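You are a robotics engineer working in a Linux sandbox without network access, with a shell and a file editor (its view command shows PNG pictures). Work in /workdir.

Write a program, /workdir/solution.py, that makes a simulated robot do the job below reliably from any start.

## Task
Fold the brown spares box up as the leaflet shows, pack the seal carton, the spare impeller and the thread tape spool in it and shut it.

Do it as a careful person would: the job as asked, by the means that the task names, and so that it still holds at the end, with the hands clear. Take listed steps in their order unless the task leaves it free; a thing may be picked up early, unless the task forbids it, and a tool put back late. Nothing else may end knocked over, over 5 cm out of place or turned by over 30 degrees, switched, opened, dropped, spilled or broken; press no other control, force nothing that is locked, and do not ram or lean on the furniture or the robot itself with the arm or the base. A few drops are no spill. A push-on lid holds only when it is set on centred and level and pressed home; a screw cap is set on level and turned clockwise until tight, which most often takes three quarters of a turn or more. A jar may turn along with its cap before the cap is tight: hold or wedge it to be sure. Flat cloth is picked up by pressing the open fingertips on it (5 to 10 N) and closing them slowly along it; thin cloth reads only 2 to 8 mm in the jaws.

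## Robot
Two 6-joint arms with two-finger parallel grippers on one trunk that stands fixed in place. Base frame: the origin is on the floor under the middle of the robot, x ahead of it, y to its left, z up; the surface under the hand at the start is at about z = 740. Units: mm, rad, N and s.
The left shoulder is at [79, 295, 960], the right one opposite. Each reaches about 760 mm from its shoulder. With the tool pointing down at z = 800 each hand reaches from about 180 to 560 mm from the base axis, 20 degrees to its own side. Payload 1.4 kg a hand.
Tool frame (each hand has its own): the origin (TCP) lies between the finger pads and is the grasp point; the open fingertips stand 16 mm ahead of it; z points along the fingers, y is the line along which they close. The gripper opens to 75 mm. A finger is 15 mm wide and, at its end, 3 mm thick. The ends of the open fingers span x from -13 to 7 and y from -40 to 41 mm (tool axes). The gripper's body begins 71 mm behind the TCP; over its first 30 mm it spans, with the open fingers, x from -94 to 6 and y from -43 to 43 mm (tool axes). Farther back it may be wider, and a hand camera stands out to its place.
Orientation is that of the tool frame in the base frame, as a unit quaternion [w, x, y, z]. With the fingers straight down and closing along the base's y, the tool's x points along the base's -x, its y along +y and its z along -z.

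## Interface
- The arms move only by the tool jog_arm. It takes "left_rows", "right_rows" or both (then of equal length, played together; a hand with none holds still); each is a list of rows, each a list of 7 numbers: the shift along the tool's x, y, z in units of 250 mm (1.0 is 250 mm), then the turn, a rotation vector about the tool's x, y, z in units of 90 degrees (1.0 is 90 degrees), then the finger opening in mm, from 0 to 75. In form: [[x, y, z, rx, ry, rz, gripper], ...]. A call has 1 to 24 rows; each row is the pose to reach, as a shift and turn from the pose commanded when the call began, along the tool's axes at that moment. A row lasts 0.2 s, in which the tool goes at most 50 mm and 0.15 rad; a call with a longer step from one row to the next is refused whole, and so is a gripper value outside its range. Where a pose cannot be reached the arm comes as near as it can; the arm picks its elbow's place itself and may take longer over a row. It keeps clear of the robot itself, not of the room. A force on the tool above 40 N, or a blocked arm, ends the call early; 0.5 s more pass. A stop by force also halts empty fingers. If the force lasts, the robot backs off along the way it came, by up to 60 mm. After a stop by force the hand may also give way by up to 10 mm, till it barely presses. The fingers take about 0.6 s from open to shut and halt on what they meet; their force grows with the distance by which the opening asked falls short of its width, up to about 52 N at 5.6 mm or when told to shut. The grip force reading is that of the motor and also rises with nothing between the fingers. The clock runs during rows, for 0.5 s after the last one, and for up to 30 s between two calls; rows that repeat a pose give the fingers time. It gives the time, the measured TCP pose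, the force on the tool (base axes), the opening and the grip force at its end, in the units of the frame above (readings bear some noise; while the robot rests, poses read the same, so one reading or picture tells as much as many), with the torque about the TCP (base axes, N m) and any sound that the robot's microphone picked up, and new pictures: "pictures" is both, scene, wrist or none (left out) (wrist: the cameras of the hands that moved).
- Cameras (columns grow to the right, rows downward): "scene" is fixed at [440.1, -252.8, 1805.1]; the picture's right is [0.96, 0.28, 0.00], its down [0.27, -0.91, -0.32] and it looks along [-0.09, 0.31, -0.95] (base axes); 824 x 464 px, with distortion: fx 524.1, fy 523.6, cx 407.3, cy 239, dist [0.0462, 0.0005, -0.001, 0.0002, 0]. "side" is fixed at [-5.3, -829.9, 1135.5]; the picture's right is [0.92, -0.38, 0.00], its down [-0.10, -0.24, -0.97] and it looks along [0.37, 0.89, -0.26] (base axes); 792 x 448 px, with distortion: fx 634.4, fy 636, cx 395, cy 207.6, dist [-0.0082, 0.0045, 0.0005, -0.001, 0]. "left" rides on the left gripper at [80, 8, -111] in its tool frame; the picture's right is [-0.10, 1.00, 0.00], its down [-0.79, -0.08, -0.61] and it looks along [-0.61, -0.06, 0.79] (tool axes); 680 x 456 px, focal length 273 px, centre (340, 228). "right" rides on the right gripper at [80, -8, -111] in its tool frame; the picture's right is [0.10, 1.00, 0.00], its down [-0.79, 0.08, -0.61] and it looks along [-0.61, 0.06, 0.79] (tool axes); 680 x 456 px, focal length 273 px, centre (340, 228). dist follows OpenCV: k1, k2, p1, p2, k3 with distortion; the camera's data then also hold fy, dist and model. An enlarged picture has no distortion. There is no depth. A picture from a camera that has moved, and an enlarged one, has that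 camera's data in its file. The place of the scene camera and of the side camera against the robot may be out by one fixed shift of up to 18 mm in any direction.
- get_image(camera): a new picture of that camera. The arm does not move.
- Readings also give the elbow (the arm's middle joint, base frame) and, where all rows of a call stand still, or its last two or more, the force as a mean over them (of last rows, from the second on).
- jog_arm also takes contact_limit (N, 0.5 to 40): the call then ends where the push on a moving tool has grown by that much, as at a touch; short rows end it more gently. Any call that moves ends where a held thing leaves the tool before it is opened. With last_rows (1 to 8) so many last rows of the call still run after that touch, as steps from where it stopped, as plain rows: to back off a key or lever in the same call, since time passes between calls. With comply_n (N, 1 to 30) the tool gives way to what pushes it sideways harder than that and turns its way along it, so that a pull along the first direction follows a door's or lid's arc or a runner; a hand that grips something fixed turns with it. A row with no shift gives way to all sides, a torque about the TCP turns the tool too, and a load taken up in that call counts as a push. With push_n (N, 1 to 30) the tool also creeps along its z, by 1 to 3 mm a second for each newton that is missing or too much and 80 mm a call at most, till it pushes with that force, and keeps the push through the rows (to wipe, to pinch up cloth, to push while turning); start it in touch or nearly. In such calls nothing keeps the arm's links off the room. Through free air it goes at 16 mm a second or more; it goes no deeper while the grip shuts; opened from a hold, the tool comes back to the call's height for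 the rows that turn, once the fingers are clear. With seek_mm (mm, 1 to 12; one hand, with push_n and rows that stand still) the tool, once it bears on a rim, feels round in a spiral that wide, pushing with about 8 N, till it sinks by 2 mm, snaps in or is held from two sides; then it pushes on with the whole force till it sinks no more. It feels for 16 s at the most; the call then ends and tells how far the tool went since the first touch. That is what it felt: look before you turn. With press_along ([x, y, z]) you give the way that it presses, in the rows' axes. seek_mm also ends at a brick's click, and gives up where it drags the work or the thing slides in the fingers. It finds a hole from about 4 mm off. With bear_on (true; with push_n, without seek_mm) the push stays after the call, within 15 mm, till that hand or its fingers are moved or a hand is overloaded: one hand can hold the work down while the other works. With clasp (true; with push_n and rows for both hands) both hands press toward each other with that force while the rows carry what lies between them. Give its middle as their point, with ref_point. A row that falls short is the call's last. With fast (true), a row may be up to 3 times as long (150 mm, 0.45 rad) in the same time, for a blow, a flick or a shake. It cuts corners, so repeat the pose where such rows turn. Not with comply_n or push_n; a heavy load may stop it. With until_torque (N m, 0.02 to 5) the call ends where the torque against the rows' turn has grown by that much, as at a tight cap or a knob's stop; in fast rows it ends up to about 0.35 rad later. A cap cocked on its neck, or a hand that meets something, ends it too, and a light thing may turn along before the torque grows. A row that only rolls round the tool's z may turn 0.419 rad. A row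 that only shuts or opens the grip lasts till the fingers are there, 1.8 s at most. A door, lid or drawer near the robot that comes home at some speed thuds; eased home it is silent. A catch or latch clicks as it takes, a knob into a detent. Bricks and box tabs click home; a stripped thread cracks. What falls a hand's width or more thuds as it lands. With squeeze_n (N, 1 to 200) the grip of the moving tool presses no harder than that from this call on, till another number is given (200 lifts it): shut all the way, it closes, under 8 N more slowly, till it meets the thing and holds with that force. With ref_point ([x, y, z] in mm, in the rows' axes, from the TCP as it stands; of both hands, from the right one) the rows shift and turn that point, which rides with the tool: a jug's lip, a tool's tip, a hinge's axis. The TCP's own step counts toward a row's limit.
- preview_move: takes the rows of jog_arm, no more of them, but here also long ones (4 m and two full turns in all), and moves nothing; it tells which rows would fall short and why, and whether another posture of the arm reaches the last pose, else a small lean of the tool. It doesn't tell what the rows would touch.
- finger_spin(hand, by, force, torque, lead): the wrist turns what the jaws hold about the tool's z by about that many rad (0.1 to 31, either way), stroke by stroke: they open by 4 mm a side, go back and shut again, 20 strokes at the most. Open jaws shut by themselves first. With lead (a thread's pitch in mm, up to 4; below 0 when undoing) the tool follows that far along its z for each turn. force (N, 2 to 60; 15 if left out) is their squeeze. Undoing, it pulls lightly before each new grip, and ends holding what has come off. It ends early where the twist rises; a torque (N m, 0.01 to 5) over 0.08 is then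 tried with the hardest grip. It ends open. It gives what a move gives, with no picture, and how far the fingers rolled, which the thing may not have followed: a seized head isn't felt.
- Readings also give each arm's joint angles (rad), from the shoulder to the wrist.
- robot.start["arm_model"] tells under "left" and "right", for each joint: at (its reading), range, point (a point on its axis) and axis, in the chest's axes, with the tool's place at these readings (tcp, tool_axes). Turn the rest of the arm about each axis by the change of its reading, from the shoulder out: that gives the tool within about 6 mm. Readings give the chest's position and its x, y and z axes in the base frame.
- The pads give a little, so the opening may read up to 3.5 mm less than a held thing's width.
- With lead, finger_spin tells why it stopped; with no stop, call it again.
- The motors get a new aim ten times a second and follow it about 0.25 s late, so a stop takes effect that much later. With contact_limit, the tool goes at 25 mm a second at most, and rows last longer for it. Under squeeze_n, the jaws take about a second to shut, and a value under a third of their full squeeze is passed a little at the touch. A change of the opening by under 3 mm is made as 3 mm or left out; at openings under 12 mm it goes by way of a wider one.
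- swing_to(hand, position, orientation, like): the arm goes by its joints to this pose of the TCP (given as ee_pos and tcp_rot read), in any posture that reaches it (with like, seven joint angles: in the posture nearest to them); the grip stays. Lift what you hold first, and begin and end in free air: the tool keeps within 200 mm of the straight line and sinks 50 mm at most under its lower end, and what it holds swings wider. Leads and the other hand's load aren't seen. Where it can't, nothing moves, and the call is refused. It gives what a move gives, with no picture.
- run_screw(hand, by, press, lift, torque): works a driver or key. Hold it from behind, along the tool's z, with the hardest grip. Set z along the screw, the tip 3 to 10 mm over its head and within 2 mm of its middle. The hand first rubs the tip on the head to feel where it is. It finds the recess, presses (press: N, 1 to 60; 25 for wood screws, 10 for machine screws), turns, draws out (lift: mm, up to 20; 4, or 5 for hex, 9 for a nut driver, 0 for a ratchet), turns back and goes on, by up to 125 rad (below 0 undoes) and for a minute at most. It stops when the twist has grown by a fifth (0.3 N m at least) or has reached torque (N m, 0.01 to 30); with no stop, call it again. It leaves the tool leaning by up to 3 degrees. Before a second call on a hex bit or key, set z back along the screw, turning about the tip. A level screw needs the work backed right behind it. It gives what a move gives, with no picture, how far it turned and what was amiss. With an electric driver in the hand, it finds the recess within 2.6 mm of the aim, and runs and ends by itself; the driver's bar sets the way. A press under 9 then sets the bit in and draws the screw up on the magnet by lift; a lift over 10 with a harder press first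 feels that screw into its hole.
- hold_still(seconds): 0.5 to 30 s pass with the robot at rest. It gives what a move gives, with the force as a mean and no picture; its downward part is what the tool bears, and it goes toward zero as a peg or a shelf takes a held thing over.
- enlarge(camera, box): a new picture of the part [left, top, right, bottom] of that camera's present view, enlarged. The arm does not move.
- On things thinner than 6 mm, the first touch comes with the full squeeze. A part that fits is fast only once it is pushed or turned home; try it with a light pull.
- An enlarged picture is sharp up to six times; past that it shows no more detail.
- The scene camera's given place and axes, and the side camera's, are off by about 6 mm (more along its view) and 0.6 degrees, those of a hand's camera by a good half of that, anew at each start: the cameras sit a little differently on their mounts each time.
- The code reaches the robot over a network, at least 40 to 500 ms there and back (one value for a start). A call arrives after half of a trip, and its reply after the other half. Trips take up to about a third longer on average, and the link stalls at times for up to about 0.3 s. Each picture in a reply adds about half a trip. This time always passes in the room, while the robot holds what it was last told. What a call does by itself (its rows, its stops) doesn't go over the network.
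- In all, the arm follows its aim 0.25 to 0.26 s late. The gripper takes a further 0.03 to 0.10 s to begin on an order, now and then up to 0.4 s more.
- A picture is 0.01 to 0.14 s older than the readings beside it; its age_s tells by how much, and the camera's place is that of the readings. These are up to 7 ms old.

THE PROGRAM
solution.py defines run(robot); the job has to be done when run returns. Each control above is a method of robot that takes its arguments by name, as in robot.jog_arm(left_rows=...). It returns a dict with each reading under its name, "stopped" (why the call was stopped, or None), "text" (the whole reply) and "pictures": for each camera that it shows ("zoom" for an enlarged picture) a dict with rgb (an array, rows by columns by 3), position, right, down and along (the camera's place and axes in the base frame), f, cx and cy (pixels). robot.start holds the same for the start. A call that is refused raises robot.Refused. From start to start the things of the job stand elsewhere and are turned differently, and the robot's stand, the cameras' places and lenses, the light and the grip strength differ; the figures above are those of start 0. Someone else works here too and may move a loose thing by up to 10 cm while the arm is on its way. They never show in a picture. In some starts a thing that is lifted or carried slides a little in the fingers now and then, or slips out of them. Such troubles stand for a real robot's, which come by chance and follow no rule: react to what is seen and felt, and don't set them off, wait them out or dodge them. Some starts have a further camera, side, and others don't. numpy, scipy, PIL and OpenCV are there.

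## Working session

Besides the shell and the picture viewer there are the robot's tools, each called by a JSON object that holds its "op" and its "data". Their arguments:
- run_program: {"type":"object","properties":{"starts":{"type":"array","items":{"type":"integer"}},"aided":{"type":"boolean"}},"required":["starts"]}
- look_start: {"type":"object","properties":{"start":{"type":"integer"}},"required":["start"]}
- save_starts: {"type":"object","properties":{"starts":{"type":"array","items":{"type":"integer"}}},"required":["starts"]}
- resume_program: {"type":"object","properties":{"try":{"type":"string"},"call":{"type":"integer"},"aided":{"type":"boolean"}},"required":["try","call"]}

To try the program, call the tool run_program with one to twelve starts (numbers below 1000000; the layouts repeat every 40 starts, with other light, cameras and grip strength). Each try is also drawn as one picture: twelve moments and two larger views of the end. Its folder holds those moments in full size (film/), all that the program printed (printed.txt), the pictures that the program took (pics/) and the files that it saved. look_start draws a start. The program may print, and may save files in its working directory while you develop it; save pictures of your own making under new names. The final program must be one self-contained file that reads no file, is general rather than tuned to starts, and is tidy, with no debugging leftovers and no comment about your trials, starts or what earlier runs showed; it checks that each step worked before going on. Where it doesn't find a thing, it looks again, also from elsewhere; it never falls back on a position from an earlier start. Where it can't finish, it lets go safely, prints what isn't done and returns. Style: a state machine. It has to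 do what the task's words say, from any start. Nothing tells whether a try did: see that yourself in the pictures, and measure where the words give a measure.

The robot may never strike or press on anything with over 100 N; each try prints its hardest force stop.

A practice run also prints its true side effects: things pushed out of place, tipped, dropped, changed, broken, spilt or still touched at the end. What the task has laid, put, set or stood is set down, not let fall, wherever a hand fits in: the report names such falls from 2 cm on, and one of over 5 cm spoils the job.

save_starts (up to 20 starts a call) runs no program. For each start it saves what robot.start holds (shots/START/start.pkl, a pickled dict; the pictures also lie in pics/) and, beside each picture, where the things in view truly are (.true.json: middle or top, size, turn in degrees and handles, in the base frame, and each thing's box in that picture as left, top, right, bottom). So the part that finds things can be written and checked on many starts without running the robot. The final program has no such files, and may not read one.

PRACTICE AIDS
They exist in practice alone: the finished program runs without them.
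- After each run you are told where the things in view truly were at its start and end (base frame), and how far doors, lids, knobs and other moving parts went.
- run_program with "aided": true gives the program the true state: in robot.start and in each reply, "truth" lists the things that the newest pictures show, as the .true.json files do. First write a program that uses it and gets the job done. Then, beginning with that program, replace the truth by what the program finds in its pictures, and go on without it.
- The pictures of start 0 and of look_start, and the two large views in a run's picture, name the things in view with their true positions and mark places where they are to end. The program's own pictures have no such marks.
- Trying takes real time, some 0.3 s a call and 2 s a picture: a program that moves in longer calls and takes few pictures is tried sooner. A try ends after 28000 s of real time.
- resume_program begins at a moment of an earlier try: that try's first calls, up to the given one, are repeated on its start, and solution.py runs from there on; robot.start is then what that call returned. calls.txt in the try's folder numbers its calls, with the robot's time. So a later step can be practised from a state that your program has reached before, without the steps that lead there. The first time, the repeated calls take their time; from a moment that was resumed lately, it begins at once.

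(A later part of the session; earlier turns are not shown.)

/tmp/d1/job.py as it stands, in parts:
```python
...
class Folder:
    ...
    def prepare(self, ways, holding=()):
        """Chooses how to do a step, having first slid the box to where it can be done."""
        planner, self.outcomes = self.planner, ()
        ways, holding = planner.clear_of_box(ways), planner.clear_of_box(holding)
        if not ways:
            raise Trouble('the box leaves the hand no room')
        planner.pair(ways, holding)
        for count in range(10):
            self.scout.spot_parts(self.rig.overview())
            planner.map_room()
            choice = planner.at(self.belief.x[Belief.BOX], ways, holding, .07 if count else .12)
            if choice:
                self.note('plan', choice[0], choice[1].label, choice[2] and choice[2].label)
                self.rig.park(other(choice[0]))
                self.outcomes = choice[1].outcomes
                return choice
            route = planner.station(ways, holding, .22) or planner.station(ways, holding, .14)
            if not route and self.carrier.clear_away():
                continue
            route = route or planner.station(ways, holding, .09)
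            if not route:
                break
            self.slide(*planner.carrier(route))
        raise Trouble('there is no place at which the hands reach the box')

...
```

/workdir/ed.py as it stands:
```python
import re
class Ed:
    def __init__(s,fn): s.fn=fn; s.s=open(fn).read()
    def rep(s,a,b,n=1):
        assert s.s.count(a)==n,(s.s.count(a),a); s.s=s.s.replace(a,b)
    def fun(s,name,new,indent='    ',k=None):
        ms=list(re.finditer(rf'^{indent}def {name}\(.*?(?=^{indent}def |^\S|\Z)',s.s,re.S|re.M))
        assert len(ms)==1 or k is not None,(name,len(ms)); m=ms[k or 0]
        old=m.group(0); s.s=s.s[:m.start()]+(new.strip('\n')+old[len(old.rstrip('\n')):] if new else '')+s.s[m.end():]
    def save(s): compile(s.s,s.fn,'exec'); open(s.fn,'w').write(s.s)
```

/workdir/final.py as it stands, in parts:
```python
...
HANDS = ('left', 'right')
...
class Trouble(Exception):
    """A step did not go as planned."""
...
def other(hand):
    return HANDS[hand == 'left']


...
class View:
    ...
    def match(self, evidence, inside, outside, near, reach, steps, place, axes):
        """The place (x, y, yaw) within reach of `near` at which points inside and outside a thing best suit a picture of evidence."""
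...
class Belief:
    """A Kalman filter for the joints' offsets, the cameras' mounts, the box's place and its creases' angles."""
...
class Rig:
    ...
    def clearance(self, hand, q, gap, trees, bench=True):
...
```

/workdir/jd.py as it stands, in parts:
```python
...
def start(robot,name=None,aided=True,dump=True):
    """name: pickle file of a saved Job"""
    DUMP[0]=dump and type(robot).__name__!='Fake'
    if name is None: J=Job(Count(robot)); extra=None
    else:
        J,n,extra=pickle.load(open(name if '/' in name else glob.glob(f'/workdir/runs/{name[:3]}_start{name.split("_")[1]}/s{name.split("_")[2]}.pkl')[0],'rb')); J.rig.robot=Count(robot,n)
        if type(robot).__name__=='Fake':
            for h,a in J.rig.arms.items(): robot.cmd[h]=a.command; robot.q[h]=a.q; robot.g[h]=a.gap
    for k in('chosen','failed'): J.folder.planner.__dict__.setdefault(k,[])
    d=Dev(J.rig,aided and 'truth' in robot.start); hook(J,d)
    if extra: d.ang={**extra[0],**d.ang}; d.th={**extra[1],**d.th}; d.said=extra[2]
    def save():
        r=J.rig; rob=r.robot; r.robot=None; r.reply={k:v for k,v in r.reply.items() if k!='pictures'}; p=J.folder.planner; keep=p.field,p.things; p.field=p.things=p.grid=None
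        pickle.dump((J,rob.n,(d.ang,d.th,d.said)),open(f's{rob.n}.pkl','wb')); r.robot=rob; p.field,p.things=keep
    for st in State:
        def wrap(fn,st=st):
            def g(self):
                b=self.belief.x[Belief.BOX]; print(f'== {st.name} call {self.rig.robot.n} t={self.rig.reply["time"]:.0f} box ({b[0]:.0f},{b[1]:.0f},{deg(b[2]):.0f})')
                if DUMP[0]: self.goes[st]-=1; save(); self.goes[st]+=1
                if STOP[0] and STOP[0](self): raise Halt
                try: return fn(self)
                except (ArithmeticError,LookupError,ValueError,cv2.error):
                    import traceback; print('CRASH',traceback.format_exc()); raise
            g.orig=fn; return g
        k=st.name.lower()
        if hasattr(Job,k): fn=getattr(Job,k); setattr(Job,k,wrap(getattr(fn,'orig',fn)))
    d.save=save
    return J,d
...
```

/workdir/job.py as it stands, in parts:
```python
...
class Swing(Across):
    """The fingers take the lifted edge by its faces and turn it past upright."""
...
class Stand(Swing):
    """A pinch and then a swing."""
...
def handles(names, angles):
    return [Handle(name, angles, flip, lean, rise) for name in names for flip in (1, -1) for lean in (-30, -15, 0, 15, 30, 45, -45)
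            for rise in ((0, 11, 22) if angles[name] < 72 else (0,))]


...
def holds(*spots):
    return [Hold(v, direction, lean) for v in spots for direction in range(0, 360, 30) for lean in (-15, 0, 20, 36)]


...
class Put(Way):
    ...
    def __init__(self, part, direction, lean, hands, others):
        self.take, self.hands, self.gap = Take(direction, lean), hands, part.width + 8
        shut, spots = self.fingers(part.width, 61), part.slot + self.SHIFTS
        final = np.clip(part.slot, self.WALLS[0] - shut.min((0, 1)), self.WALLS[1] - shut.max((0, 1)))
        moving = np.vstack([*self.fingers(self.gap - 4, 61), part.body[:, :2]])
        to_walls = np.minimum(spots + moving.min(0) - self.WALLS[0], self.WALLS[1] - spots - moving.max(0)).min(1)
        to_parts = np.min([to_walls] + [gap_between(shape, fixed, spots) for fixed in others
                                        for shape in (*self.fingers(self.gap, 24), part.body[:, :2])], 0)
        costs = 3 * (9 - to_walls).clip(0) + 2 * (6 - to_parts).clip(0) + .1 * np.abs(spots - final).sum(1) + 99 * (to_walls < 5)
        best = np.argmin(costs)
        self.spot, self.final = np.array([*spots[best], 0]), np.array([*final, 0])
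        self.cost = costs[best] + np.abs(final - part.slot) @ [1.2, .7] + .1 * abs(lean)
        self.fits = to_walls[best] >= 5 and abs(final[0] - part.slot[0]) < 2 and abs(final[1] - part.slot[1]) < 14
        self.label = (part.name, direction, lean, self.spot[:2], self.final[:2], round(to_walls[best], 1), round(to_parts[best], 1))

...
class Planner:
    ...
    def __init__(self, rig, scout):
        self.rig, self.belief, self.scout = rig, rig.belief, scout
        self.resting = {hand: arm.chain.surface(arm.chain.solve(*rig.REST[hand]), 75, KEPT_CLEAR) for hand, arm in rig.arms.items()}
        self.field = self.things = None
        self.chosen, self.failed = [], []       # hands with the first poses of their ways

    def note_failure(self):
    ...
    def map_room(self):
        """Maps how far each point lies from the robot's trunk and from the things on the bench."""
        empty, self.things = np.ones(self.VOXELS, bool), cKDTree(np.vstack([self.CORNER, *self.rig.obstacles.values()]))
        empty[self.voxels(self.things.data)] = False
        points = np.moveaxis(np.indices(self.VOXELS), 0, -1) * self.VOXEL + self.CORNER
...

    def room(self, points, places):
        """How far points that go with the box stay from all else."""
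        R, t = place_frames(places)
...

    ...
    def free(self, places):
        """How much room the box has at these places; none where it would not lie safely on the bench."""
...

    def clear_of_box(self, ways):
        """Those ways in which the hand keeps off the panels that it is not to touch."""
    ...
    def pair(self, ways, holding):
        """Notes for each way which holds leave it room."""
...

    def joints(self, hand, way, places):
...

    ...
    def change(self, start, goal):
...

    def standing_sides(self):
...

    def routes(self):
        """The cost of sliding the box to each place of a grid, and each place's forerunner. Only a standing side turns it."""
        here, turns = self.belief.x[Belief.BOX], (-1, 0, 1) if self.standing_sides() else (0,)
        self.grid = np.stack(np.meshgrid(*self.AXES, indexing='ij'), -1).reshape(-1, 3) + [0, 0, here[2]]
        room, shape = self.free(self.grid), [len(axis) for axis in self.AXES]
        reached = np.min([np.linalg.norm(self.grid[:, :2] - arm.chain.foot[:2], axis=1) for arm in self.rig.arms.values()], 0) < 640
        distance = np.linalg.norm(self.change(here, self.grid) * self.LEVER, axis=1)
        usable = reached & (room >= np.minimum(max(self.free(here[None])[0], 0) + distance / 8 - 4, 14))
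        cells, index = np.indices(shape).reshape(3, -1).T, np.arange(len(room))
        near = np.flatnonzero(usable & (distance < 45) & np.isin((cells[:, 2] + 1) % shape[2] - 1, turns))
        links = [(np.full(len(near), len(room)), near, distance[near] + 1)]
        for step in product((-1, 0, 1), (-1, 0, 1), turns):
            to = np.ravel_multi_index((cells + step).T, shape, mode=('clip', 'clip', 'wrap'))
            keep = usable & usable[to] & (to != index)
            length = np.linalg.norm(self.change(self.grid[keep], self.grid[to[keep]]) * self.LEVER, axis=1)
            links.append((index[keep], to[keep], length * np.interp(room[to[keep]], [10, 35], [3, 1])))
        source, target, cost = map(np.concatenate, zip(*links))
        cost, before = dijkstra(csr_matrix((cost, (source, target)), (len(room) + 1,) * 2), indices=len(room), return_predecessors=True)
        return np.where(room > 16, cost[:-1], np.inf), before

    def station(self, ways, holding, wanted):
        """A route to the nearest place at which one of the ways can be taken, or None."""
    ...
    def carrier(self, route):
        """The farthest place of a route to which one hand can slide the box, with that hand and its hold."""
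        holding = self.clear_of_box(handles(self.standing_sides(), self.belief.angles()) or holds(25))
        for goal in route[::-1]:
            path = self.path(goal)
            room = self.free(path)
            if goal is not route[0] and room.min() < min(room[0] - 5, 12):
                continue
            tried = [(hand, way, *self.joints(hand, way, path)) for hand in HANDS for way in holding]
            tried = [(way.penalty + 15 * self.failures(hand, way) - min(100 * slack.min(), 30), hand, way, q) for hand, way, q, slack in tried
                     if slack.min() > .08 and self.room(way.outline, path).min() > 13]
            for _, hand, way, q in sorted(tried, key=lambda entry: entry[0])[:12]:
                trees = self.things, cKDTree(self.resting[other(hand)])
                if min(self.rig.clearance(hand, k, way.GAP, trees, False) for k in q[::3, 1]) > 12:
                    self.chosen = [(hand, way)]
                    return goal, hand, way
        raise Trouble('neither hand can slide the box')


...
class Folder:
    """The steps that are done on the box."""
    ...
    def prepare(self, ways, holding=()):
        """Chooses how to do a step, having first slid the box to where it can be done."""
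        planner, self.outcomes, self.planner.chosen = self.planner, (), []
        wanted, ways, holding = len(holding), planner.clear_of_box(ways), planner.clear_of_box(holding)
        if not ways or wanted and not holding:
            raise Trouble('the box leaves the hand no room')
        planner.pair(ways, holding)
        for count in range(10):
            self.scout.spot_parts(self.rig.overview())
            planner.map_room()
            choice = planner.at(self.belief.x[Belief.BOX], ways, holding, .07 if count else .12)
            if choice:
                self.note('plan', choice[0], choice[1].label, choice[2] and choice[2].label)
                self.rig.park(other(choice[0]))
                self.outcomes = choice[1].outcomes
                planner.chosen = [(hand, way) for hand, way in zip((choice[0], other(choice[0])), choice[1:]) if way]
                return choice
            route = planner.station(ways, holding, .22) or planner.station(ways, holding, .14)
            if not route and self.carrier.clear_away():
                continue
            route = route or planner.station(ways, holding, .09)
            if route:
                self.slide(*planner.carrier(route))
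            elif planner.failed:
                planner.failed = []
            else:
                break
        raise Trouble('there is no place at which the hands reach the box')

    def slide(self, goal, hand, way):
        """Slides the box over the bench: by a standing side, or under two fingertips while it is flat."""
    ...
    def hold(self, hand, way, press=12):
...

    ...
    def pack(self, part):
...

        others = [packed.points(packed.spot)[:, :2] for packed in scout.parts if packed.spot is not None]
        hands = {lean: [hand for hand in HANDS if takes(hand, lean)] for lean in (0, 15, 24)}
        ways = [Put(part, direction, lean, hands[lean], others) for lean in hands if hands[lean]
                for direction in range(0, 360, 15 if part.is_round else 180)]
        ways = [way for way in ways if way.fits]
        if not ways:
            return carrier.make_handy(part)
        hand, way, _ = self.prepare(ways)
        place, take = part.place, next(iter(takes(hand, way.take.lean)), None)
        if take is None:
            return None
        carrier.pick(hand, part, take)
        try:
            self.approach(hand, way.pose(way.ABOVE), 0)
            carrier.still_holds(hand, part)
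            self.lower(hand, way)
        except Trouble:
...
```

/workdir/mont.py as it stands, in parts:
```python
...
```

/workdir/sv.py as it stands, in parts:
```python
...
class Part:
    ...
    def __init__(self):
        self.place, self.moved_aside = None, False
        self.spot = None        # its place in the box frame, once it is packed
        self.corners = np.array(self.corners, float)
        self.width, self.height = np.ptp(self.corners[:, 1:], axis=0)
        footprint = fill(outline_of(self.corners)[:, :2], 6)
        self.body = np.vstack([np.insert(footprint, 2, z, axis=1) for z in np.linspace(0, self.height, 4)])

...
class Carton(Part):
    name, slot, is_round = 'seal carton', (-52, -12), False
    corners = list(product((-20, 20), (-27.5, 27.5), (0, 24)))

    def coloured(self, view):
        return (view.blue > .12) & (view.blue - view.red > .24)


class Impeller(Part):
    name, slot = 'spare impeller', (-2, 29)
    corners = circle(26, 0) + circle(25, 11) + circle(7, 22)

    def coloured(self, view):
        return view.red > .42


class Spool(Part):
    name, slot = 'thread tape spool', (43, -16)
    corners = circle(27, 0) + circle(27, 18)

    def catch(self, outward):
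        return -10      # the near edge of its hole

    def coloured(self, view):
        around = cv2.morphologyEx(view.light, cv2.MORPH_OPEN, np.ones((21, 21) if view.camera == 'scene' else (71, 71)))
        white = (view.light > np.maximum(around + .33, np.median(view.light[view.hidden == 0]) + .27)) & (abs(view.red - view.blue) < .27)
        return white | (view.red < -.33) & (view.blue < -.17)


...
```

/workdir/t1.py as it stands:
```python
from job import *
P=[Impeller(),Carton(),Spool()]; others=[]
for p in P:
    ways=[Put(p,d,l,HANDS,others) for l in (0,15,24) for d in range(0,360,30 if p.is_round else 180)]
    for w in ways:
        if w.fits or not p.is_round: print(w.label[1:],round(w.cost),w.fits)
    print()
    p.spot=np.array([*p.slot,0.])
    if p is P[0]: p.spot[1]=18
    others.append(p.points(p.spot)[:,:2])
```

```bash
cd /workdir && cat > e1.py <<'EOF'
from ed import Ed
e=Ed('job.py')
e.rep('''        hand, way, _ = self.prepare(ways)
        place, take = part.place''','''        part.tries += 1
        dearest = min(way.cost for way in ways) + 16 * part.tries
        hand, way, _ = self.prepare([way for way in ways if way.cost < dearest])
        place, take = part.place''')
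e.rep("costs = 3 * (9 - to_walls).clip(0) + 2 * (6 - to_parts).clip(0)","costs = 3 * (8 - to_walls).clip(0) + 2 * (6 - to_parts).clip(0)")
e.save()
e=Ed('sv.py')
e.rep("'seal carton', (-52, -12), False","'seal carton', (-53, -12), False")
e.rep("'spare impeller', (-2, 29)","'spare impeller', (-5, 29)")
e.rep("'thread tape spool', (43, -16)","'thread tape spool', (44, -16)")
e.rep("self.place, self.moved_aside = None, False","self.place, self.moved_aside, self.tries = None, False, 0")
e.save()
EOF
python e1.py && python t1.py | sed 's/array//g;s/np.float64//g' | tail -16
cat > leaf.py <<'EOF'
"""leaf.py <run_start>: when did the leaflet shift in the scene pictures?"""
import sys,glob,json,cv2,numpy as np
from core import *
d=glob.glob('runs/'+sys.argv[1])[0]; c=np.array([float(x) for x in sys.argv[2:5]])
fs=sorted(glob.glob(d+'/pics/*_scene.png'),key=lambda f:int(f.split('/')[-1].split('_')[0]))
j=json.load(open(fs[0][:-4]+'.json')); print({k:v for k,v in j.items() if k in('position','f','fx')})
r=(c-np.array(j['position']))@np.array([j['right'],j['down'],j['along']]).T; f=j.get('f',j.get('fx')); u,v=int(j['cx']+f*r[0]/r[2]),int(j['cy']+f*r[1]/r[2])
ref=None
for fn in fs:
    g=cv2.imread(fn,0).astype('f4')[max(v-40,0):v+40,max(u-40,0):u+40]
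    if ref is None: ref=g
    s,q=cv2.phaseCorrelate(ref.copy(),g.copy(),cv2.createHanningWindow(g.shape[::-1],cv2.CV_32F))
    print(fn.split('/')[-1][:-10],np.round(s,1),round(q,1),end=' | ')
EOF
python leaf.py 100_start88 605 262 873
```

```text
(180, 0, ([-57,   2]), ([-53., -12.]), (8.0), (6.0)) 2 True
(0, 15, ([-43,  -2]), ([-48.66015274, -11.46899225]), (5.7), (-8.0)) 44 False
(180, 15, ([-57,   0]), ([-53.        , -11.46899225]), (8.0), (6.0)) 3 True
(0, 24, ([-51,  -2]), ([-53.        , -11.46899225]), (7.2), (-0.0)) 18 True
(180, 24, ([-51,   0]), ([-53.        , -11.46899225]), (8.0), (-0.0)) 16 True

(0, 0, ([50, -2]), ([ 44.        , -12.61395349]), (8.0), (5.4)) 5 True
(0, 15, ([50, -2]), ([ 44.        , -11.96899225]), (8.0), (5.4)) 7 True
(30, 15, ([38,  4]), ([44.        , -4.90709846]), (6.7), (-10.5)) 48 True
(180, 15, ([40, -2]), ([ 44.        , -11.96899225]), (8.0), (-3.7)) 25 True
(330, 15, ([38,  0]), ([44.        , -8.72458781]), (6.7), (-6.5)) 37 True
(0, 24, ([50, -2]), ([ 44.        , -11.96899225]), (8.0), (5.4)) 8 True
(150, 24, ([34, -2]), ([ 42.35262669, -10.93532447]), (7.2), (-8.9)) 42 True
(180, 24, ([50, -2]), ([ 44.        , -11.96899225]), (8.0), (5.4)) 8 True
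(210, 24, ([34,  4]), ([42.35262669, -5.15913603]), (7.4), (-11.6)) 51 True

{'position': [518.8, -306.8, 1750.1], 'f': 626.8}
000 [0. 0.] 1.0 | 006 [ 0. -0.] 1.0 | 019 [ 0. -0.] 1.0 | 020 [ 0. -0.] 1.0 | 112 [ 0. -0.] 1.0 | 121 [0. 0.] 1.0 | 139 [0. 0.] 1.0 | 158 [ 0. -0.] 1.0 | 178 [ 0. -0.] 1.0 | 195 [ 0. -0.] 1.0 | 203 [0. 0.] 1.0 | 210 [ 0.1 -0.1] 0.9 | 248 [ 1.6 -0.3] 1.0 | 255 [ 1.6 -0.3] 1.0 | 263 [ 1.6 -0.3] 1.0 | 270 [ 1.6 -0.3] 1.0 | 288 [ 1.6 -0.3] 1.0 | 297 [ 1.6 -0.3] 1.0 | 317 [ 1.6 -0.3] 1.0 | 366 [ 1.6 -0.3] 1.0 | 386 [ 1.6 -0.3] 1.0 | 395 [ 1.6 -0.3] 1.0 | 414 [ 1.6 -0.3] 1.0 | 424 [ 1.6 -0.3] 1.0 | 490 [ 1.6 -0.3] 1.0 | 531 [ 1.6 -0.3] 1.0 | 538 [ 1.6 -0.3] 1.0 | 576 [ 1.6 -0.3] 1.0 | 587 [ 1.6 -0.3] 1.0 | 626 [ 1.6 -0.3] 1.0 | 638 [ 1.6 -0.3] 1.0 | 654 [ 1.6 -0.3] 1.0 | 663 [ 1.6 -0.3] 1.0 | 681 [ 1.6 -0.3] 1.0 | 691 [ 1.6 -0.3] 1.0 | 721 [ 1.6 -0.3] 1.0 | 731 [ 1.6 -0.3] 1.0 | 765 [ 1.6 -0.3] 1.0 | 775 [ 1.6 -0.3] 1.0 | 804 [ 1.6 -0.3] 1.0 | 810 [ 1.6 -0.3] 1.0 | 817 [ 1.6 -0.3] 1.0 | 
```

```bash
cd /workdir && ls runs/100_start88/pics | grep png | awk -F_ '$1>=195 && $1<=256' | tr '\n' ' '; python mont.py 100_start88 3 'pics/203_*' 'pics/21[0-9]_*' 'pics/2[234][0-9]_*'; grep -n "swing" runs/100_start88/calls.txt | head -20 | tr '\n' ';'
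```

```text
195_scene.png 198_left.png 202_left.png 203_scene.png 205_left.png 209_left.png 210_scene.png 212_left.png 228_left.png 230_left.png 247_left.png 248_scene.png 250_left.png 254_left.png 255_scene.png 1:1 0.9 s swing_to;3:3 6.3 s swing_to;91:91 238.0 s swing_to;116:116 305.1 s swing_to;412:412 1115.1 s swing_to;449:449 1210.7 s swing_to;452:452 1218.8 s swing_to;533:533 1444.0 s swing_to;535:535 1450.0 s swing_to;582:582 1581.3 s swing_to;584:584 1587.6 s swing_to;
```

View /workdir/m.png

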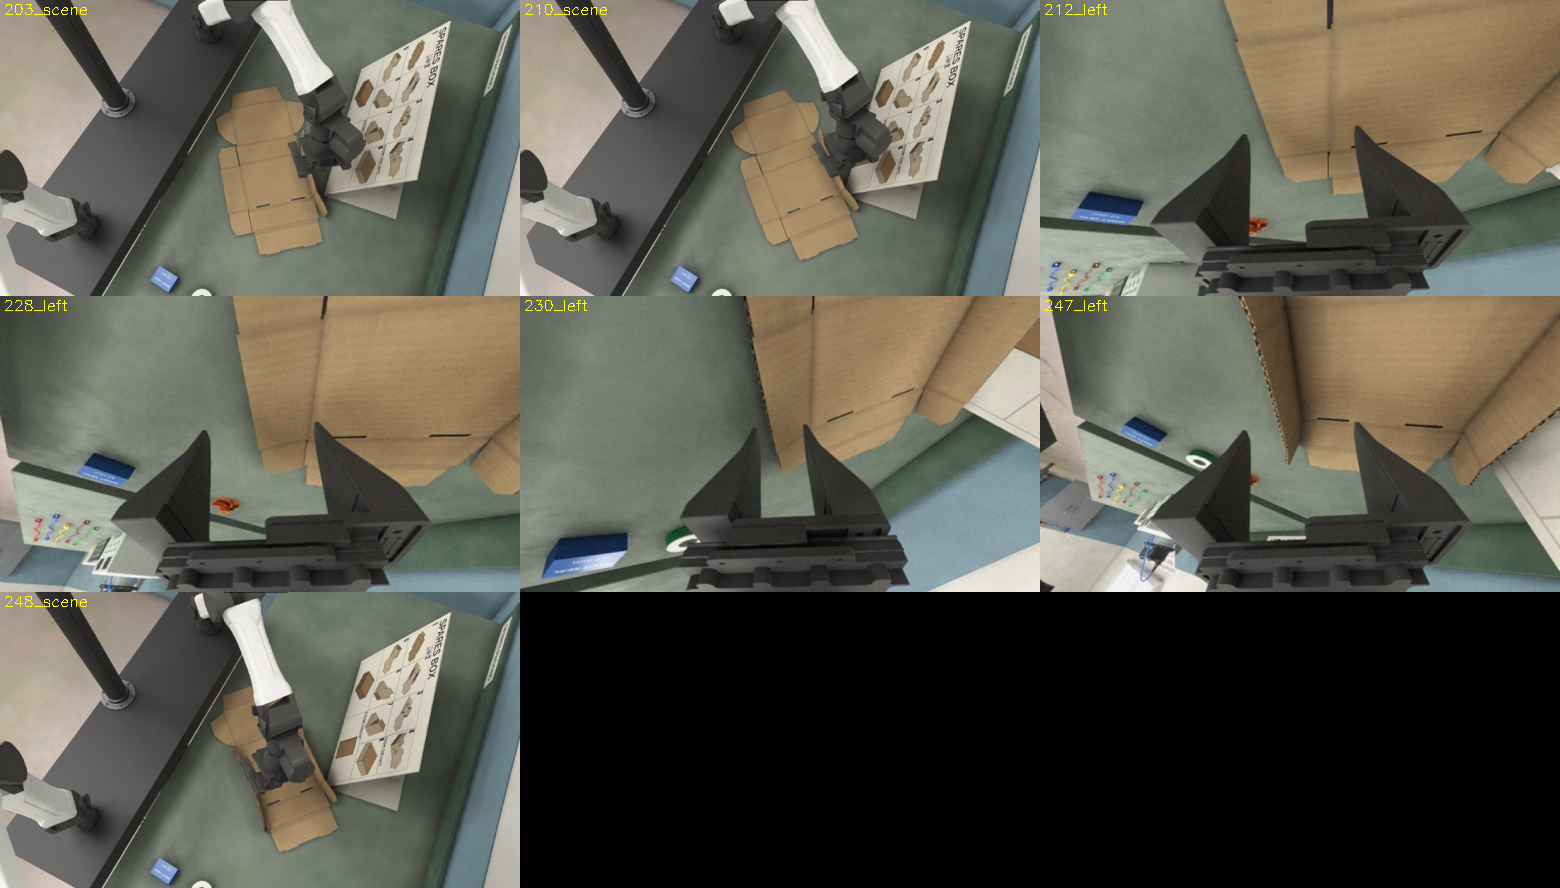

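```bash
cd /workdir; sed -n 3,36p runs/099_start32/log.txt | cut -c1-170; sed -n '/    def pinch/,/    def lift_inner_wall/p' job.py
```

```text
plan left ('L', -1, 25, 0, 149) None
pinched (-1, 25) L -3.0 2 0.96 -0.14 -0.1 0.28 [55.0, 53.0, 52.2, 44.2] {'L': 5.5} [370, 140] -153.0
 seen {'L': '18+-4.4'} fit 0.95 {} [368, 139] -153.0
  settle [-0.7  1.  -3.6] -> [ 0.6 -1.8  2.1] 6 calls; trim [ 0.4  5.8 -6.8  1.6  0.   0. ]
 seen {'L': '11+-2.5'} fit 0.99 {'L': 7.8} [347, 126] -150.0
pinched (-1, 25) L -3.0 2 1.0 0.02 0.06 0.22 [53.1, 51.2, 50.4, 50.4, 50.2] {'L': 55.0} [349, 127] -150.0
 seen {'L': '25+-1.9'} fit 1.00 {'L': 25.1} [349, 127] -150.0
  settle [-0.1  0.7 -2.9] -> [0.8 0.  1.4] 6 calls; trim [ -1.1   5.1 -10.8   6.8   0.    0. ]
 held 20.0 {'L': 147.9, 'LF': -27.8, 'LB': -27.8} [339, 122] -152.0 [-53.8   2.6  19.3] F[0.6 0.6 8.9] g2.1/54.3
 seen {'L': '88+-1.0'} fit 1.00 {'L': 86.6, 'LF': -13.2, 'LB': -13.3} [348, 128] -151.0
== SIDES call 96 t=205 box (352,129,-151)
slide left ('L', -1, 0) [280. 100.] -110.7
 seen {} fit 1.00 {} [278, 98] -111.0
slide left ('L', -1, 0) [280. 100.] -61.16
 seen {} fit 0.97 {} [277, 102] -62.0
slide left ('L', -1, -15) [300. 160.] -22.02
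 seen {} fit 1.00 {} [297, 166] -22.0
While standing the sides up: neither hand can slide the box.
== RECOVER call 124 t=246 box (299,162,-22)
== SIDES call 135 t=277 box (300,166,-22)
While standing the sides up: neither hand can slide the box.
== RECOVER call 136 t=277 box (300,166,-22)
  (look022 left 0.89)
== SIDES call 147 t=309 box (300,166,-22)
While standing the sides up: neither hand can slide the box.
== RECOVER call 148 t=309 box (300,166,-22)
== SIDES call 159 t=341 box (300,166,-22)
slide left ('L', -1, -15) [320. 140.] -2.33
 seen {} fit 1.00 {} [315, 143] -2.0
slide left ('L', 1, 0) [320. 120.] 27.26
 seen {} fit 1.00 {} [319, 122] 27.0
plan left ('R', -1, 12, 0, 149) None
pinched (-1, 12) R -3.0 2 1.0 -0.24 -0.18 0.43 [54.4, 54.2, 49.0, 47.5, 47.0] {'R': 46.9} [319, 122] 27.0
 seen {'R': '19+-1.8'} fit 1.00 {'R': 18.9} [319, 122] 27.0
    def pinch(self, hand, way):
        """Lifts the edge of a flat panel so that it stays off the bench."""
        rig, arm, width, tilt = self.rig, self.rig.arms[hand], way.width, -4
        gap = width + 7
        middle = width + 4.5 - gap / 2

        def tilting_moment():
            moment = arm.moment - np.cross(TIP * arm.pose[1][:, 2] / 1000, arm.felt)
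            return -moment @ self.belief.box()[0] @ way.axis

        def rolled(tilt):
            pose = way.pose(middle - gap / 2, 3, tilt, -gap / 2)
            return self.leg(pose, force=-7 / max(np.hypot(*pose[1][:2, 2]), .44) * Z, point=-way.outer * gap / 2 * Y)

        self.approach(hand, way.pose(middle, 30, tilt), 75)
        rig.move(hand, self.leg(way.pose(middle, 8, tilt), grip=gap, rows=3), self.leg(way.pose(middle, -1.5, tilt), step=3))
        rig.move(hand, self.leg(way.pose(middle, 1, tilt), force=-16 * Z))
        for count in range(16):     # until both fingertips bear
            outer_bears = tilting_moment() <= -.004 * gap
            if count and not outer_bears:
                break
            tilt += .5 if outer_bears else -2
            rig.move(hand, self.leg(way.pose(middle, 1, tilt), rows=2))
        moments = [tilting_moment()]  # dev
        tilt -= .5 * (tilting_moment() > .1)
        rig.move(hand, self.leg(way.pose(middle, 1, tilt), rows=2))
        moments += [tilting_moment()]  # dev
        rig.move(hand, dict(grip=width - 10, rows=8), squeeze_n=9 * arm.eased)      # less than makes the inner finger slide
        moments += [tilting_moment()]  # dev
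        gap, middle = arm.gap, (self.local(rig.tip(hand)[0]) - way.origin) @ way.out - 2
        gaps, level = [gap], tilt  # dev
        for goal, step in ((6, 1.2), (20, 3), (32, 3), (Pinch.TILT, 4)):
            if arm.gap < width - 8:
                break
            rig.move(hand, *map(rolled, between(tilt, goal, step)))
            tilt = goal
            gaps.append(arm.gap)  # dev
        else:
            rig.dwell(6)
        self.note('pinched', way.label[1:3], way.name, level, count, round(arm.eased, 2), *moments, gaps, truth=True)
        if tilt > 20:
            rig.move(hand, *map(rolled, between(tilt, 20, 5)))
        arm.grip = arm.gap
        rig.move(hand, dict(grip=75, force=0 * Z, rows=3), self.leg(way.pose(middle - gap / 2, 25, min(tilt, 15), -37)),
                 self.leg(way.pose(5, 45, 5, -37)), squeeze_n=200)
        likely = (18, 0) if tilt > 20 else (0, 18)
        self.measure(hand, 6, [{way.name: likely[1]}], **{way.name: likely[0]})

    def scoop(self, hand, way):
        """Gets the outer finger under a lifted edge and shuts the jaws; gives how far from the crease the tips are."""
        rig, tilt, angle = self.rig, way.SCOOP, self.belief.angles()[way.name]
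        edge_x, edge_w = way.width * cos(angle), way.width * sin(angle)
        depth = min((edge_w - 5) / cos(tilt), 20)
        x, w, radius = edge_x + depth * sin(tilt), edge_w - depth * cos(tilt), way.width - depth

        def outer_tip(x, w, **options):
            return self.leg(way.pose(x, w, tilt, 16), **options)

        self.approach(hand, way.pose(x + 22, edge_w + 20, tilt, 16), 32)
        rig.move(hand, outer_tip(x + 10, w + 4, step=8), outer_tip(x + 6, w, step=4))
        rig.settle(hand, 1.5)
        rig.move(hand, outer_tip(x - 1, w, step=3))
        rig.settle(hand)
        rig.move(hand, dict(grip=4, rows=4), dict(), squeeze_n=10)
        rig.move(hand, self.leg(way.polar(radius - 1, 90 + tilt), step=4), dict(grip=0), dict(rows=2), squeeze_n=200)
        return radius

    def swing(self, hand, way):
        """Takes a lifted panel by its faces and bends it so far that it stays nearly upright."""
        rig, radius = self.rig, self.scoop(hand, way)
        top = way.top if way.width - radius > 10 else 75       # a shallow hold only serves to raise the edge further
        angle, held = 90 + way.SCOOP, self.has_card(hand)
        if held:
            rig.move(hand, *[self.leg(way.polar(radius, a), force=-np.interp(a, [100, 130], [3, 6]) * Z)
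                             for a in between(angle, top, 4)])
            rig.dwell(12 if top > 120 else 5)
            self.note(' held', way.width - radius, hand=hand, truth=True)
            angle = max(springs_back_to(top), angle)
            rig.move(hand, *[self.leg(way.polar(radius, a), force=0 * Z) for a in between(top, angle, 4)])
        rig.move(hand, dict(grip=24, rows=4), self.leg(way.polar(way.width + 15, angle)), self.leg(way.viewing(), grip=75))
        if held and way.name in 'LR' and top == way.FULL:      # the ears have rubbed on the walls beside them
            self.belief.expect(4, **{way.name + ear: -11 for ear in 'FB'})
        self.measure(hand, 6, [{way.name: a} for a in (0, 20, 40, 62)], **{way.name: springs_back_to(top) if held else 20})
        return held and top == way.top

    def lift_edge(self, hand, way):
        for _ in range(6):
            if way.width * sin(self.belief.angles()[way.name]) > 12.5:
                return
            self.pinch(hand, way)
        raise Trouble(f'the edge of panel {way.name} does not come up')

    def stand(self, names):
        """Stands up whichever of these panels is handiest; the first side may only be raised enough to turn the box by."""
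        angles, tops = self.belief.angles(), [Swing.FULL] + [Swing.PART] * (not self.planner.standing_sides())
        hand, way, _ = self.prepare([(Swing if angles[name] > 17 else Stand)(name, side, lean, top) for name in names
                                     for side in (1, -1) for lean in (-12, 0, 12, 25, 35)
                                     for top in ([Swing.FLAP] if name == 'flap' else tops)])
        for _ in range(3):
            self.lift_edge(hand, way)
            if self.swing(hand, way):
                return

    def lift_inner_wall(self):
```

```bash
cd /workdir && ls runs/099_start32/s1*.pkl | tr '\n' ' '; cat > t1.py <<'EOF'
import pickle
from jd import *
np.set_printoptions(precision=2,suppress=True)
J,n,_=pickle.load(open('runs/099_start32/s135.pkl','rb')); P=J.folder.planner; P.map_room()
angles=J.belief.angles(); print({k:round(v) for k,v in angles.items() if abs(v)>1},J.belief.x[Belief.BOX],J.scout.bench,len(P.failed))
ways=P.clear_of_box([Stand('R',side,lean,Swing.FULL) for side in(1,-1) for lean in(-12,0,12,25,35)]); P.pair(ways,[])
route=P.station(ways,[],.22); print(np.array(route)*[1,1,57.3])
holding=P.clear_of_box(handles(P.standing_sides(),angles))
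path=P.path(route[0]); print(P.free(path))
for hand in HANDS:
    for way in holding:
        q,slack=P.joints(hand,way,path)
        if slack.min()>0: print(hand,way.label,round(slack.min(),2),P.room(way.outline,path).round(),min(P.rig.clearance(hand,k,way.GAP,(P.things,cKDTree(P.resting[other(hand)])),False) for k in q[::3,1]))
EOF
python t1.py; sed -n '/^class Grasp/,/^class EarTurn/p;/^class Hold/,/^class Roll/p' job.py; grep -n "^def handles" -A6 job.py
```

```text
runs/099_start32/s124.pkl runs/099_start32/s135.pkl runs/099_start32/s136.pkl runs/099_start32/s14.pkl runs/099_start32/s147.pkl runs/099_start32/s148.pkl runs/099_start32/s159.pkl {'L': 87, 'LB': -13, 'LF': -11, 'F': 2, 'lid': -1, 'flap': -1} [299.84 166.28  -0.39] [[ 156. -512.]
 [ 776.  650.]] 1
[[300.   160.   -12.33]
 [300.   160.    -2.33]
 [300.   160.     7.67]
 [320.   140.    17.67]
 [320.   120.    27.67]]
[35.51 35.51 37.7  41.34]
left ('L', 1, -30) 0.35 [6. 6. 6. 6.] -2.7496534417375527
left ('L', 1, -15) 0.42 [0. 0. 0. 0.] -3.0
left ('L', 1, 0) 0.49 [0. 0. 0. 0.] -3.0
left ('L', 1, 15) 0.65 [0. 0. 0. 0.] -3.0
left ('L', -1, -30) 0.39 [30. 22. 22. 14.] 9.522091330711987
left ('L', -1, -15) 0.35 [22. 22. 14. 14.] 5.218215200739394
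left ('L', -1, 0) 0.4 [14. 14. 14.  6.] 1.0181707727669504
right ('L', -1, 15) 0.42 [0. 0. 0. 0.] -3.0
right ('L', -1, 30) 1.34 [0. 0. 0. 0.] -3.0
right ('L', -1, 45) 1.43 [0. 0. 0. 0.] -3.0
class Grasp(Way):
    """The fingers take a standing side, ear or wing by its faces from above."""

    GAP = 36

    def __init__(self, name, angles, flip, lean):
        self.name, self.angles, self.touches, self.cost = name, angles, (name, name[0]), 0.3 * abs(lean)
        up = np.array([1. if name[0] == 'R' else -1., 0, 0])
        self.point = np.array({'': (123, 0), 'B': (123, 103), 'F': (123, -103), 'W': (108, 196)}[name[1:]] + (CARD / 2,)) * [up[0], 1, 1]
        self.R = turn(Z, rad(lean)) @ np.array([flip * Y, np.cross(-up, flip * Y), -up]).T
        self.outcomes = [{name: angle} for angle in (-10, 20, 55, 87)]
        self.label = (name, flip, lean)

    def pose(self, back=0, **angles):
        R, t = panel_poses({**self.angles, **angles})[self.name]
        return R @ (self.point - back * self.R[:, 2]) + t, R @ self.R

    def keys(self):
        return [(self.pose(40), self.GAP), (self.pose(), self.GAP)]


class Handle(Grasp):
    """A side by which the box is slid. The shutting jaws may bring it up a little, but never leave it leaning inward."""

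    def __init__(self, name, angles, flip, lean, rise):
        super().__init__(name, {**angles, name: min(angles[name] + rise, 87)}, flip, lean)
        self.rise = max(self.angles[name] - angles[name], 0)
        self.GAP, self.cost = 36 + 1.2 * self.rise, self.cost + self.rise


def handles(names, angles):
    return [Handle(name, angles, flip, lean, rise) for name in names for flip in (1, -1) for lean in (-30, -15, 0, 15, 30, 45, -45)
            for rise in ((0, 11, 22) if angles[name] < 72 else (0,))]


class EarTurn(Grasp):
class Hold(Way):
    """Both fingertips press the blank on the bench, somewhere along its middle line."""

    GAP = 70

    def __init__(self, v, direction, lean):
        self.tip = np.array([0, v, CARD + 6 * abs(sin(lean))])
        self.R, self.cost = upright(heading(direction), lean), 0.15 * abs(lean)
        self.rests = Way.rests + [(self.tip + y * self.R[:, 1])[:2] for y in (-45, 45)]
        self.label = ('hold', v, direction, lean)

    def pose(self, up=0):
        return self.tip + up * Z, self.R

    def keys(self):
        return [(self.pose(30), self.GAP), (self.pose(), self.GAP)]


def holds(*spots):
    return [Hold(v, direction, lean) for v in spots for direction in range(0, 360, 30) for lean in (-15, 0, 20, 36)]


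class Roll(Across):
161:def handles(names, angles):
162-    return [Handle(name, angles, flip, lean, rise) for name in names for flip in (1, -1) for lean in (-30, -15, 0, 15, 30, 45, -45)
163-            for rise in ((0, 11, 22) if angles[name] < 72 else (0,))]
164-
165-
166-class EarTurn(Grasp):
167-    """The jaws come down already turned a little; shutting them brings the ear there."""
```

```bash
cd /workdir && cat > e1.py <<'EOF'
from ed import Ed
e=Ed('job.py')
e.rep("        self.chosen, self.failed = [], []       # hands with the first poses of their ways\n",
"        self.chosen, self.failed = [], []       # hands with their ways\n        self.barred = []                        # places to which no hand can slide the box from where it is\n")
e.rep('''        cells, index = np.indices(shape)''','''        for place in self.barred:
            usable &= np.linalg.norm(self.change(self.grid, place) * self.LEVER, axis=1) > 24
        cells, index = np.indices(shape)''')
e.rep('''        """The farthest place of a route to which one hand can slide the box, with that hand and its hold."""
        holding = self.clear_of_box(handles(self.standing_sides(), self.belief.angles()) or holds(25))
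        for goal in route[::-1]:''','''        """The farthest place of a route to which one hand can slide the box, with that hand and its hold; or None."""
        angles, turned = self.belief.angles(), abs(self.change(self.belief.x[Belief.BOX], route[0])[2]) > .02
        by_side = handles(self.standing_sides(), angles)
        if not by_side or len(self.barred) > 3 and angles['F'] < 80 and not turned:
            holding, route = self.clear_of_box(holds(25)), route[:1] if by_side else route
        else:
            holding = self.clear_of_box(by_side)
        for goal in route[::-1]:''')
e.rep('''        raise Trouble('neither hand can slide the box')
''','''        self.barred.append(route[0])
        return None
''')
e.rep('''        planner, self.outcomes, self.planner.chosen = self.planner, (), []
''','''        planner, self.outcomes = self.planner, ()
        planner.chosen, planner.barred = [], []
''')
e.rep("        for count in range(10):\n            self.scout.spot_parts","        for count in range(18):\n            self.scout.spot_parts")
e.rep('''            if route:
                self.slide(*planner.carrier(route))
            elif planner.failed:
                planner.failed = []
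            else:
                break
''','''            if route and (slide := planner.carrier(route)):
                self.slide(*slide)
                planner.barred = []
            elif not route and planner.failed:
                planner.failed = []
            elif not route:
                break
''')
e.save()
EOF
python e1.py; sed -i "s/for k in('chosen','failed')/for k in('chosen','failed','barred')/" jd.py
cat > t1.py <<'EOF'
import pickle,time
from jd import *
np.set_printoptions(precision=2,suppress=True)
J,n,_=pickle.load(open('runs/099_start32/s135.pkl','rb')); P=J.folder.planner; P.map_room(); P.barred=[]
ways=P.clear_of_box([Stand('R',side,lean,Swing.FULL) for side in(1,-1) for lean in(-12,0,12,25,35)]); P.pair(ways,[])
for k in range(9):
    t=time.time(); route=P.station(ways,[],.22); c=P.carrier(route); print(route[0]*[1,1,57.3],len(route),c and (c[0]*[1,1,57.3],c[1],c[2].label),round(time.time()-t,1))
    if c: P.barred.append(route[0])
EOF
python t1.py
cat > pst.py <<'EOF'
import glob,re,collections,sys
S=collections.defaultdict(lambda:[0,0])
for fn in sorted(sum((glob.glob(f'runs/{r}_*/log.txt') for r in sys.argv[1:]),[])):
    seq=''
    for l in open(fn):
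        if l.startswith('plan'): hand=l.split()[1]
        m=re.match(r"pinched \((-?\d), (-?\d+)\) (\w+) (\S+) (\d+) (\S+) (\S+) (\S+) (\S+) \[(.*?)\] (\{.*?\})",l)
        if m:
            g=m.groups(); ok=len(g[9].split(','))==5; name=g[2]
            for k in(('name',name),('lean',int(g[1])),('nl',name[-1] if name[-1]=='W' else 'S' if name in 'LR' else name,int(g[1])),('count',min(int(g[4]),6))): S[k][0]+=ok; S[k][1]+=1
            seq+=(f' {name}{g[1]}:' if not seq or last!=(name,g[1]) else '')+'.+'[ok]; last=name,g[1]
    print(fn[5:-8],seq)
print('; '.join(f'{k[1:]} {a}/{b}' for k,(a,b) in sorted(S.items(),key=str)))
EOF
python pst.py 098 099
```

```text
[300.   160.   -12.33] 5 None 1.0
[320.   180.   -12.33] 5 (array([320.  , 180.  ,  -2.33]), 'left', ('L', -1, -15)) 0.6
[320.   140.   -12.33] 5 (array([320.  , 140.  ,  -2.33]), 'left', ('L', -1, -15)) 0.5
[280.   180.   -12.33] 5 None 0.9
[280.   140.   -12.33] 5 None 0.6
[320.   160.   -22.33] 6 (array([320.  , 160.  , -22.33]), 'left', ('hold', 25, 90, 0)) 0.7
[300.   200.   -12.33] 5 (array([300.  , 200.  , -12.33]), 'left', ('L', -1, -30)) 0.9
[280.   160.   -22.33] 6 (array([280.  , 160.  , -22.33]), 'left', ('hold', 25, 90, 0)) 0.6
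[340.   180.   -22.33] 6 (array([340.  , 180.  , -22.33]), 'left', ('hold', 25, 90, 0)) 0.6
098_start19  L35:+ R25:+ I12:+
098_start21  R35:+ L12:.+ I25:+ flap-12:+ RW12:+ LW0:+
098_start22  R12:+ L0:.+ I25:+ flap-12:.+ RW12:+ LW0:+
098_start23  L35:......+ R12:+ I12:+ flap35:..+ LW25:+ RW25:+
098_start24  R0:. L25:.+ I12:+ flap25:+ LW12:+ RW0:+
098_start26  R35:..+ L12:+ I35:..+ flap0:+ RW0:+ LW0:+
098_start27  R-12:+ L12:+ I25:+ flap0:+ LW0:+ RW0:+
098_start28  R25:+ L35:...... L25:...+ I25:+ flap0:+ RW0:+ LW12:+
098_start29  R35:.+ L25:+ I25:+ flap12:.+ LW12:+ RW0:+
098_start30  R35:.+ L35:.+ I25:+ flap25:..+ LW12:+ RW12:+
099_start0  L35:...... L-12:+ R12:+ I25:+ flap12:+ LW12:+ RW0:+
099_start31  L35:+ R12:+ I25:.+ flap35:.+ LW12:+ RW12:+
099_start32  L25:.+ R12:+ I25:+ flap0:+ RW12:+ LW12:+
099_start33  L25:..+ R12:+ I25:+ flap0:+ RW0:.+ LW0:+
099_start34  R35:+ L25:.+ I12:+ flap0:+ RW0:+ LW0:+
099_start35  L35:... R12:+ I25:.+ flap25:.+ LW12:+ RW0:+
099_start36  L35:+ R12:+ I25:+ flap35:.+ LW12:+ RW0:.+
099_start37  L35:.+ R12:+ I25:+ flap0:+ RW0:+ LW0:++
099_start38  R35:+ L35:+ I25:+ flap0:+ RW12:+ LW12:.+
099_start39  L25:+ R12:+ I25:+ flap25:.+ LW12:.+ RW0:+
(1,) 7/23; (2,) 58/82; (3,) 42/57; (4,) 9/10; (-12,) 4/5; (0,) 29/33; (12,) 36/40; (25,) 30/44; (35,) 17/50; ('I',) 20/24; ('L',) 19/52; ('LW',) 20/22; ('R',) 19/24; ('RW',) 19/21; ('flap',) 19/29; ('I', 12) 4/4; ('I', 25) 15/17; ('I', 35) 1/3; ('S', -12) 2/2; ('S', 0) 1/3; ('S', 12) 13/14; ('S', 25) 9/17; ('S', 35) 13/40; ('W', 0) 20/22; ('W', 12) 17/19; ('W', 25) 2/2; ('flap', -12) 2/3; ('flap', 0) 8/8; ('flap', 12) 2/3; ('flap', 25) 4/8; ('flap', 35) 3/7
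```

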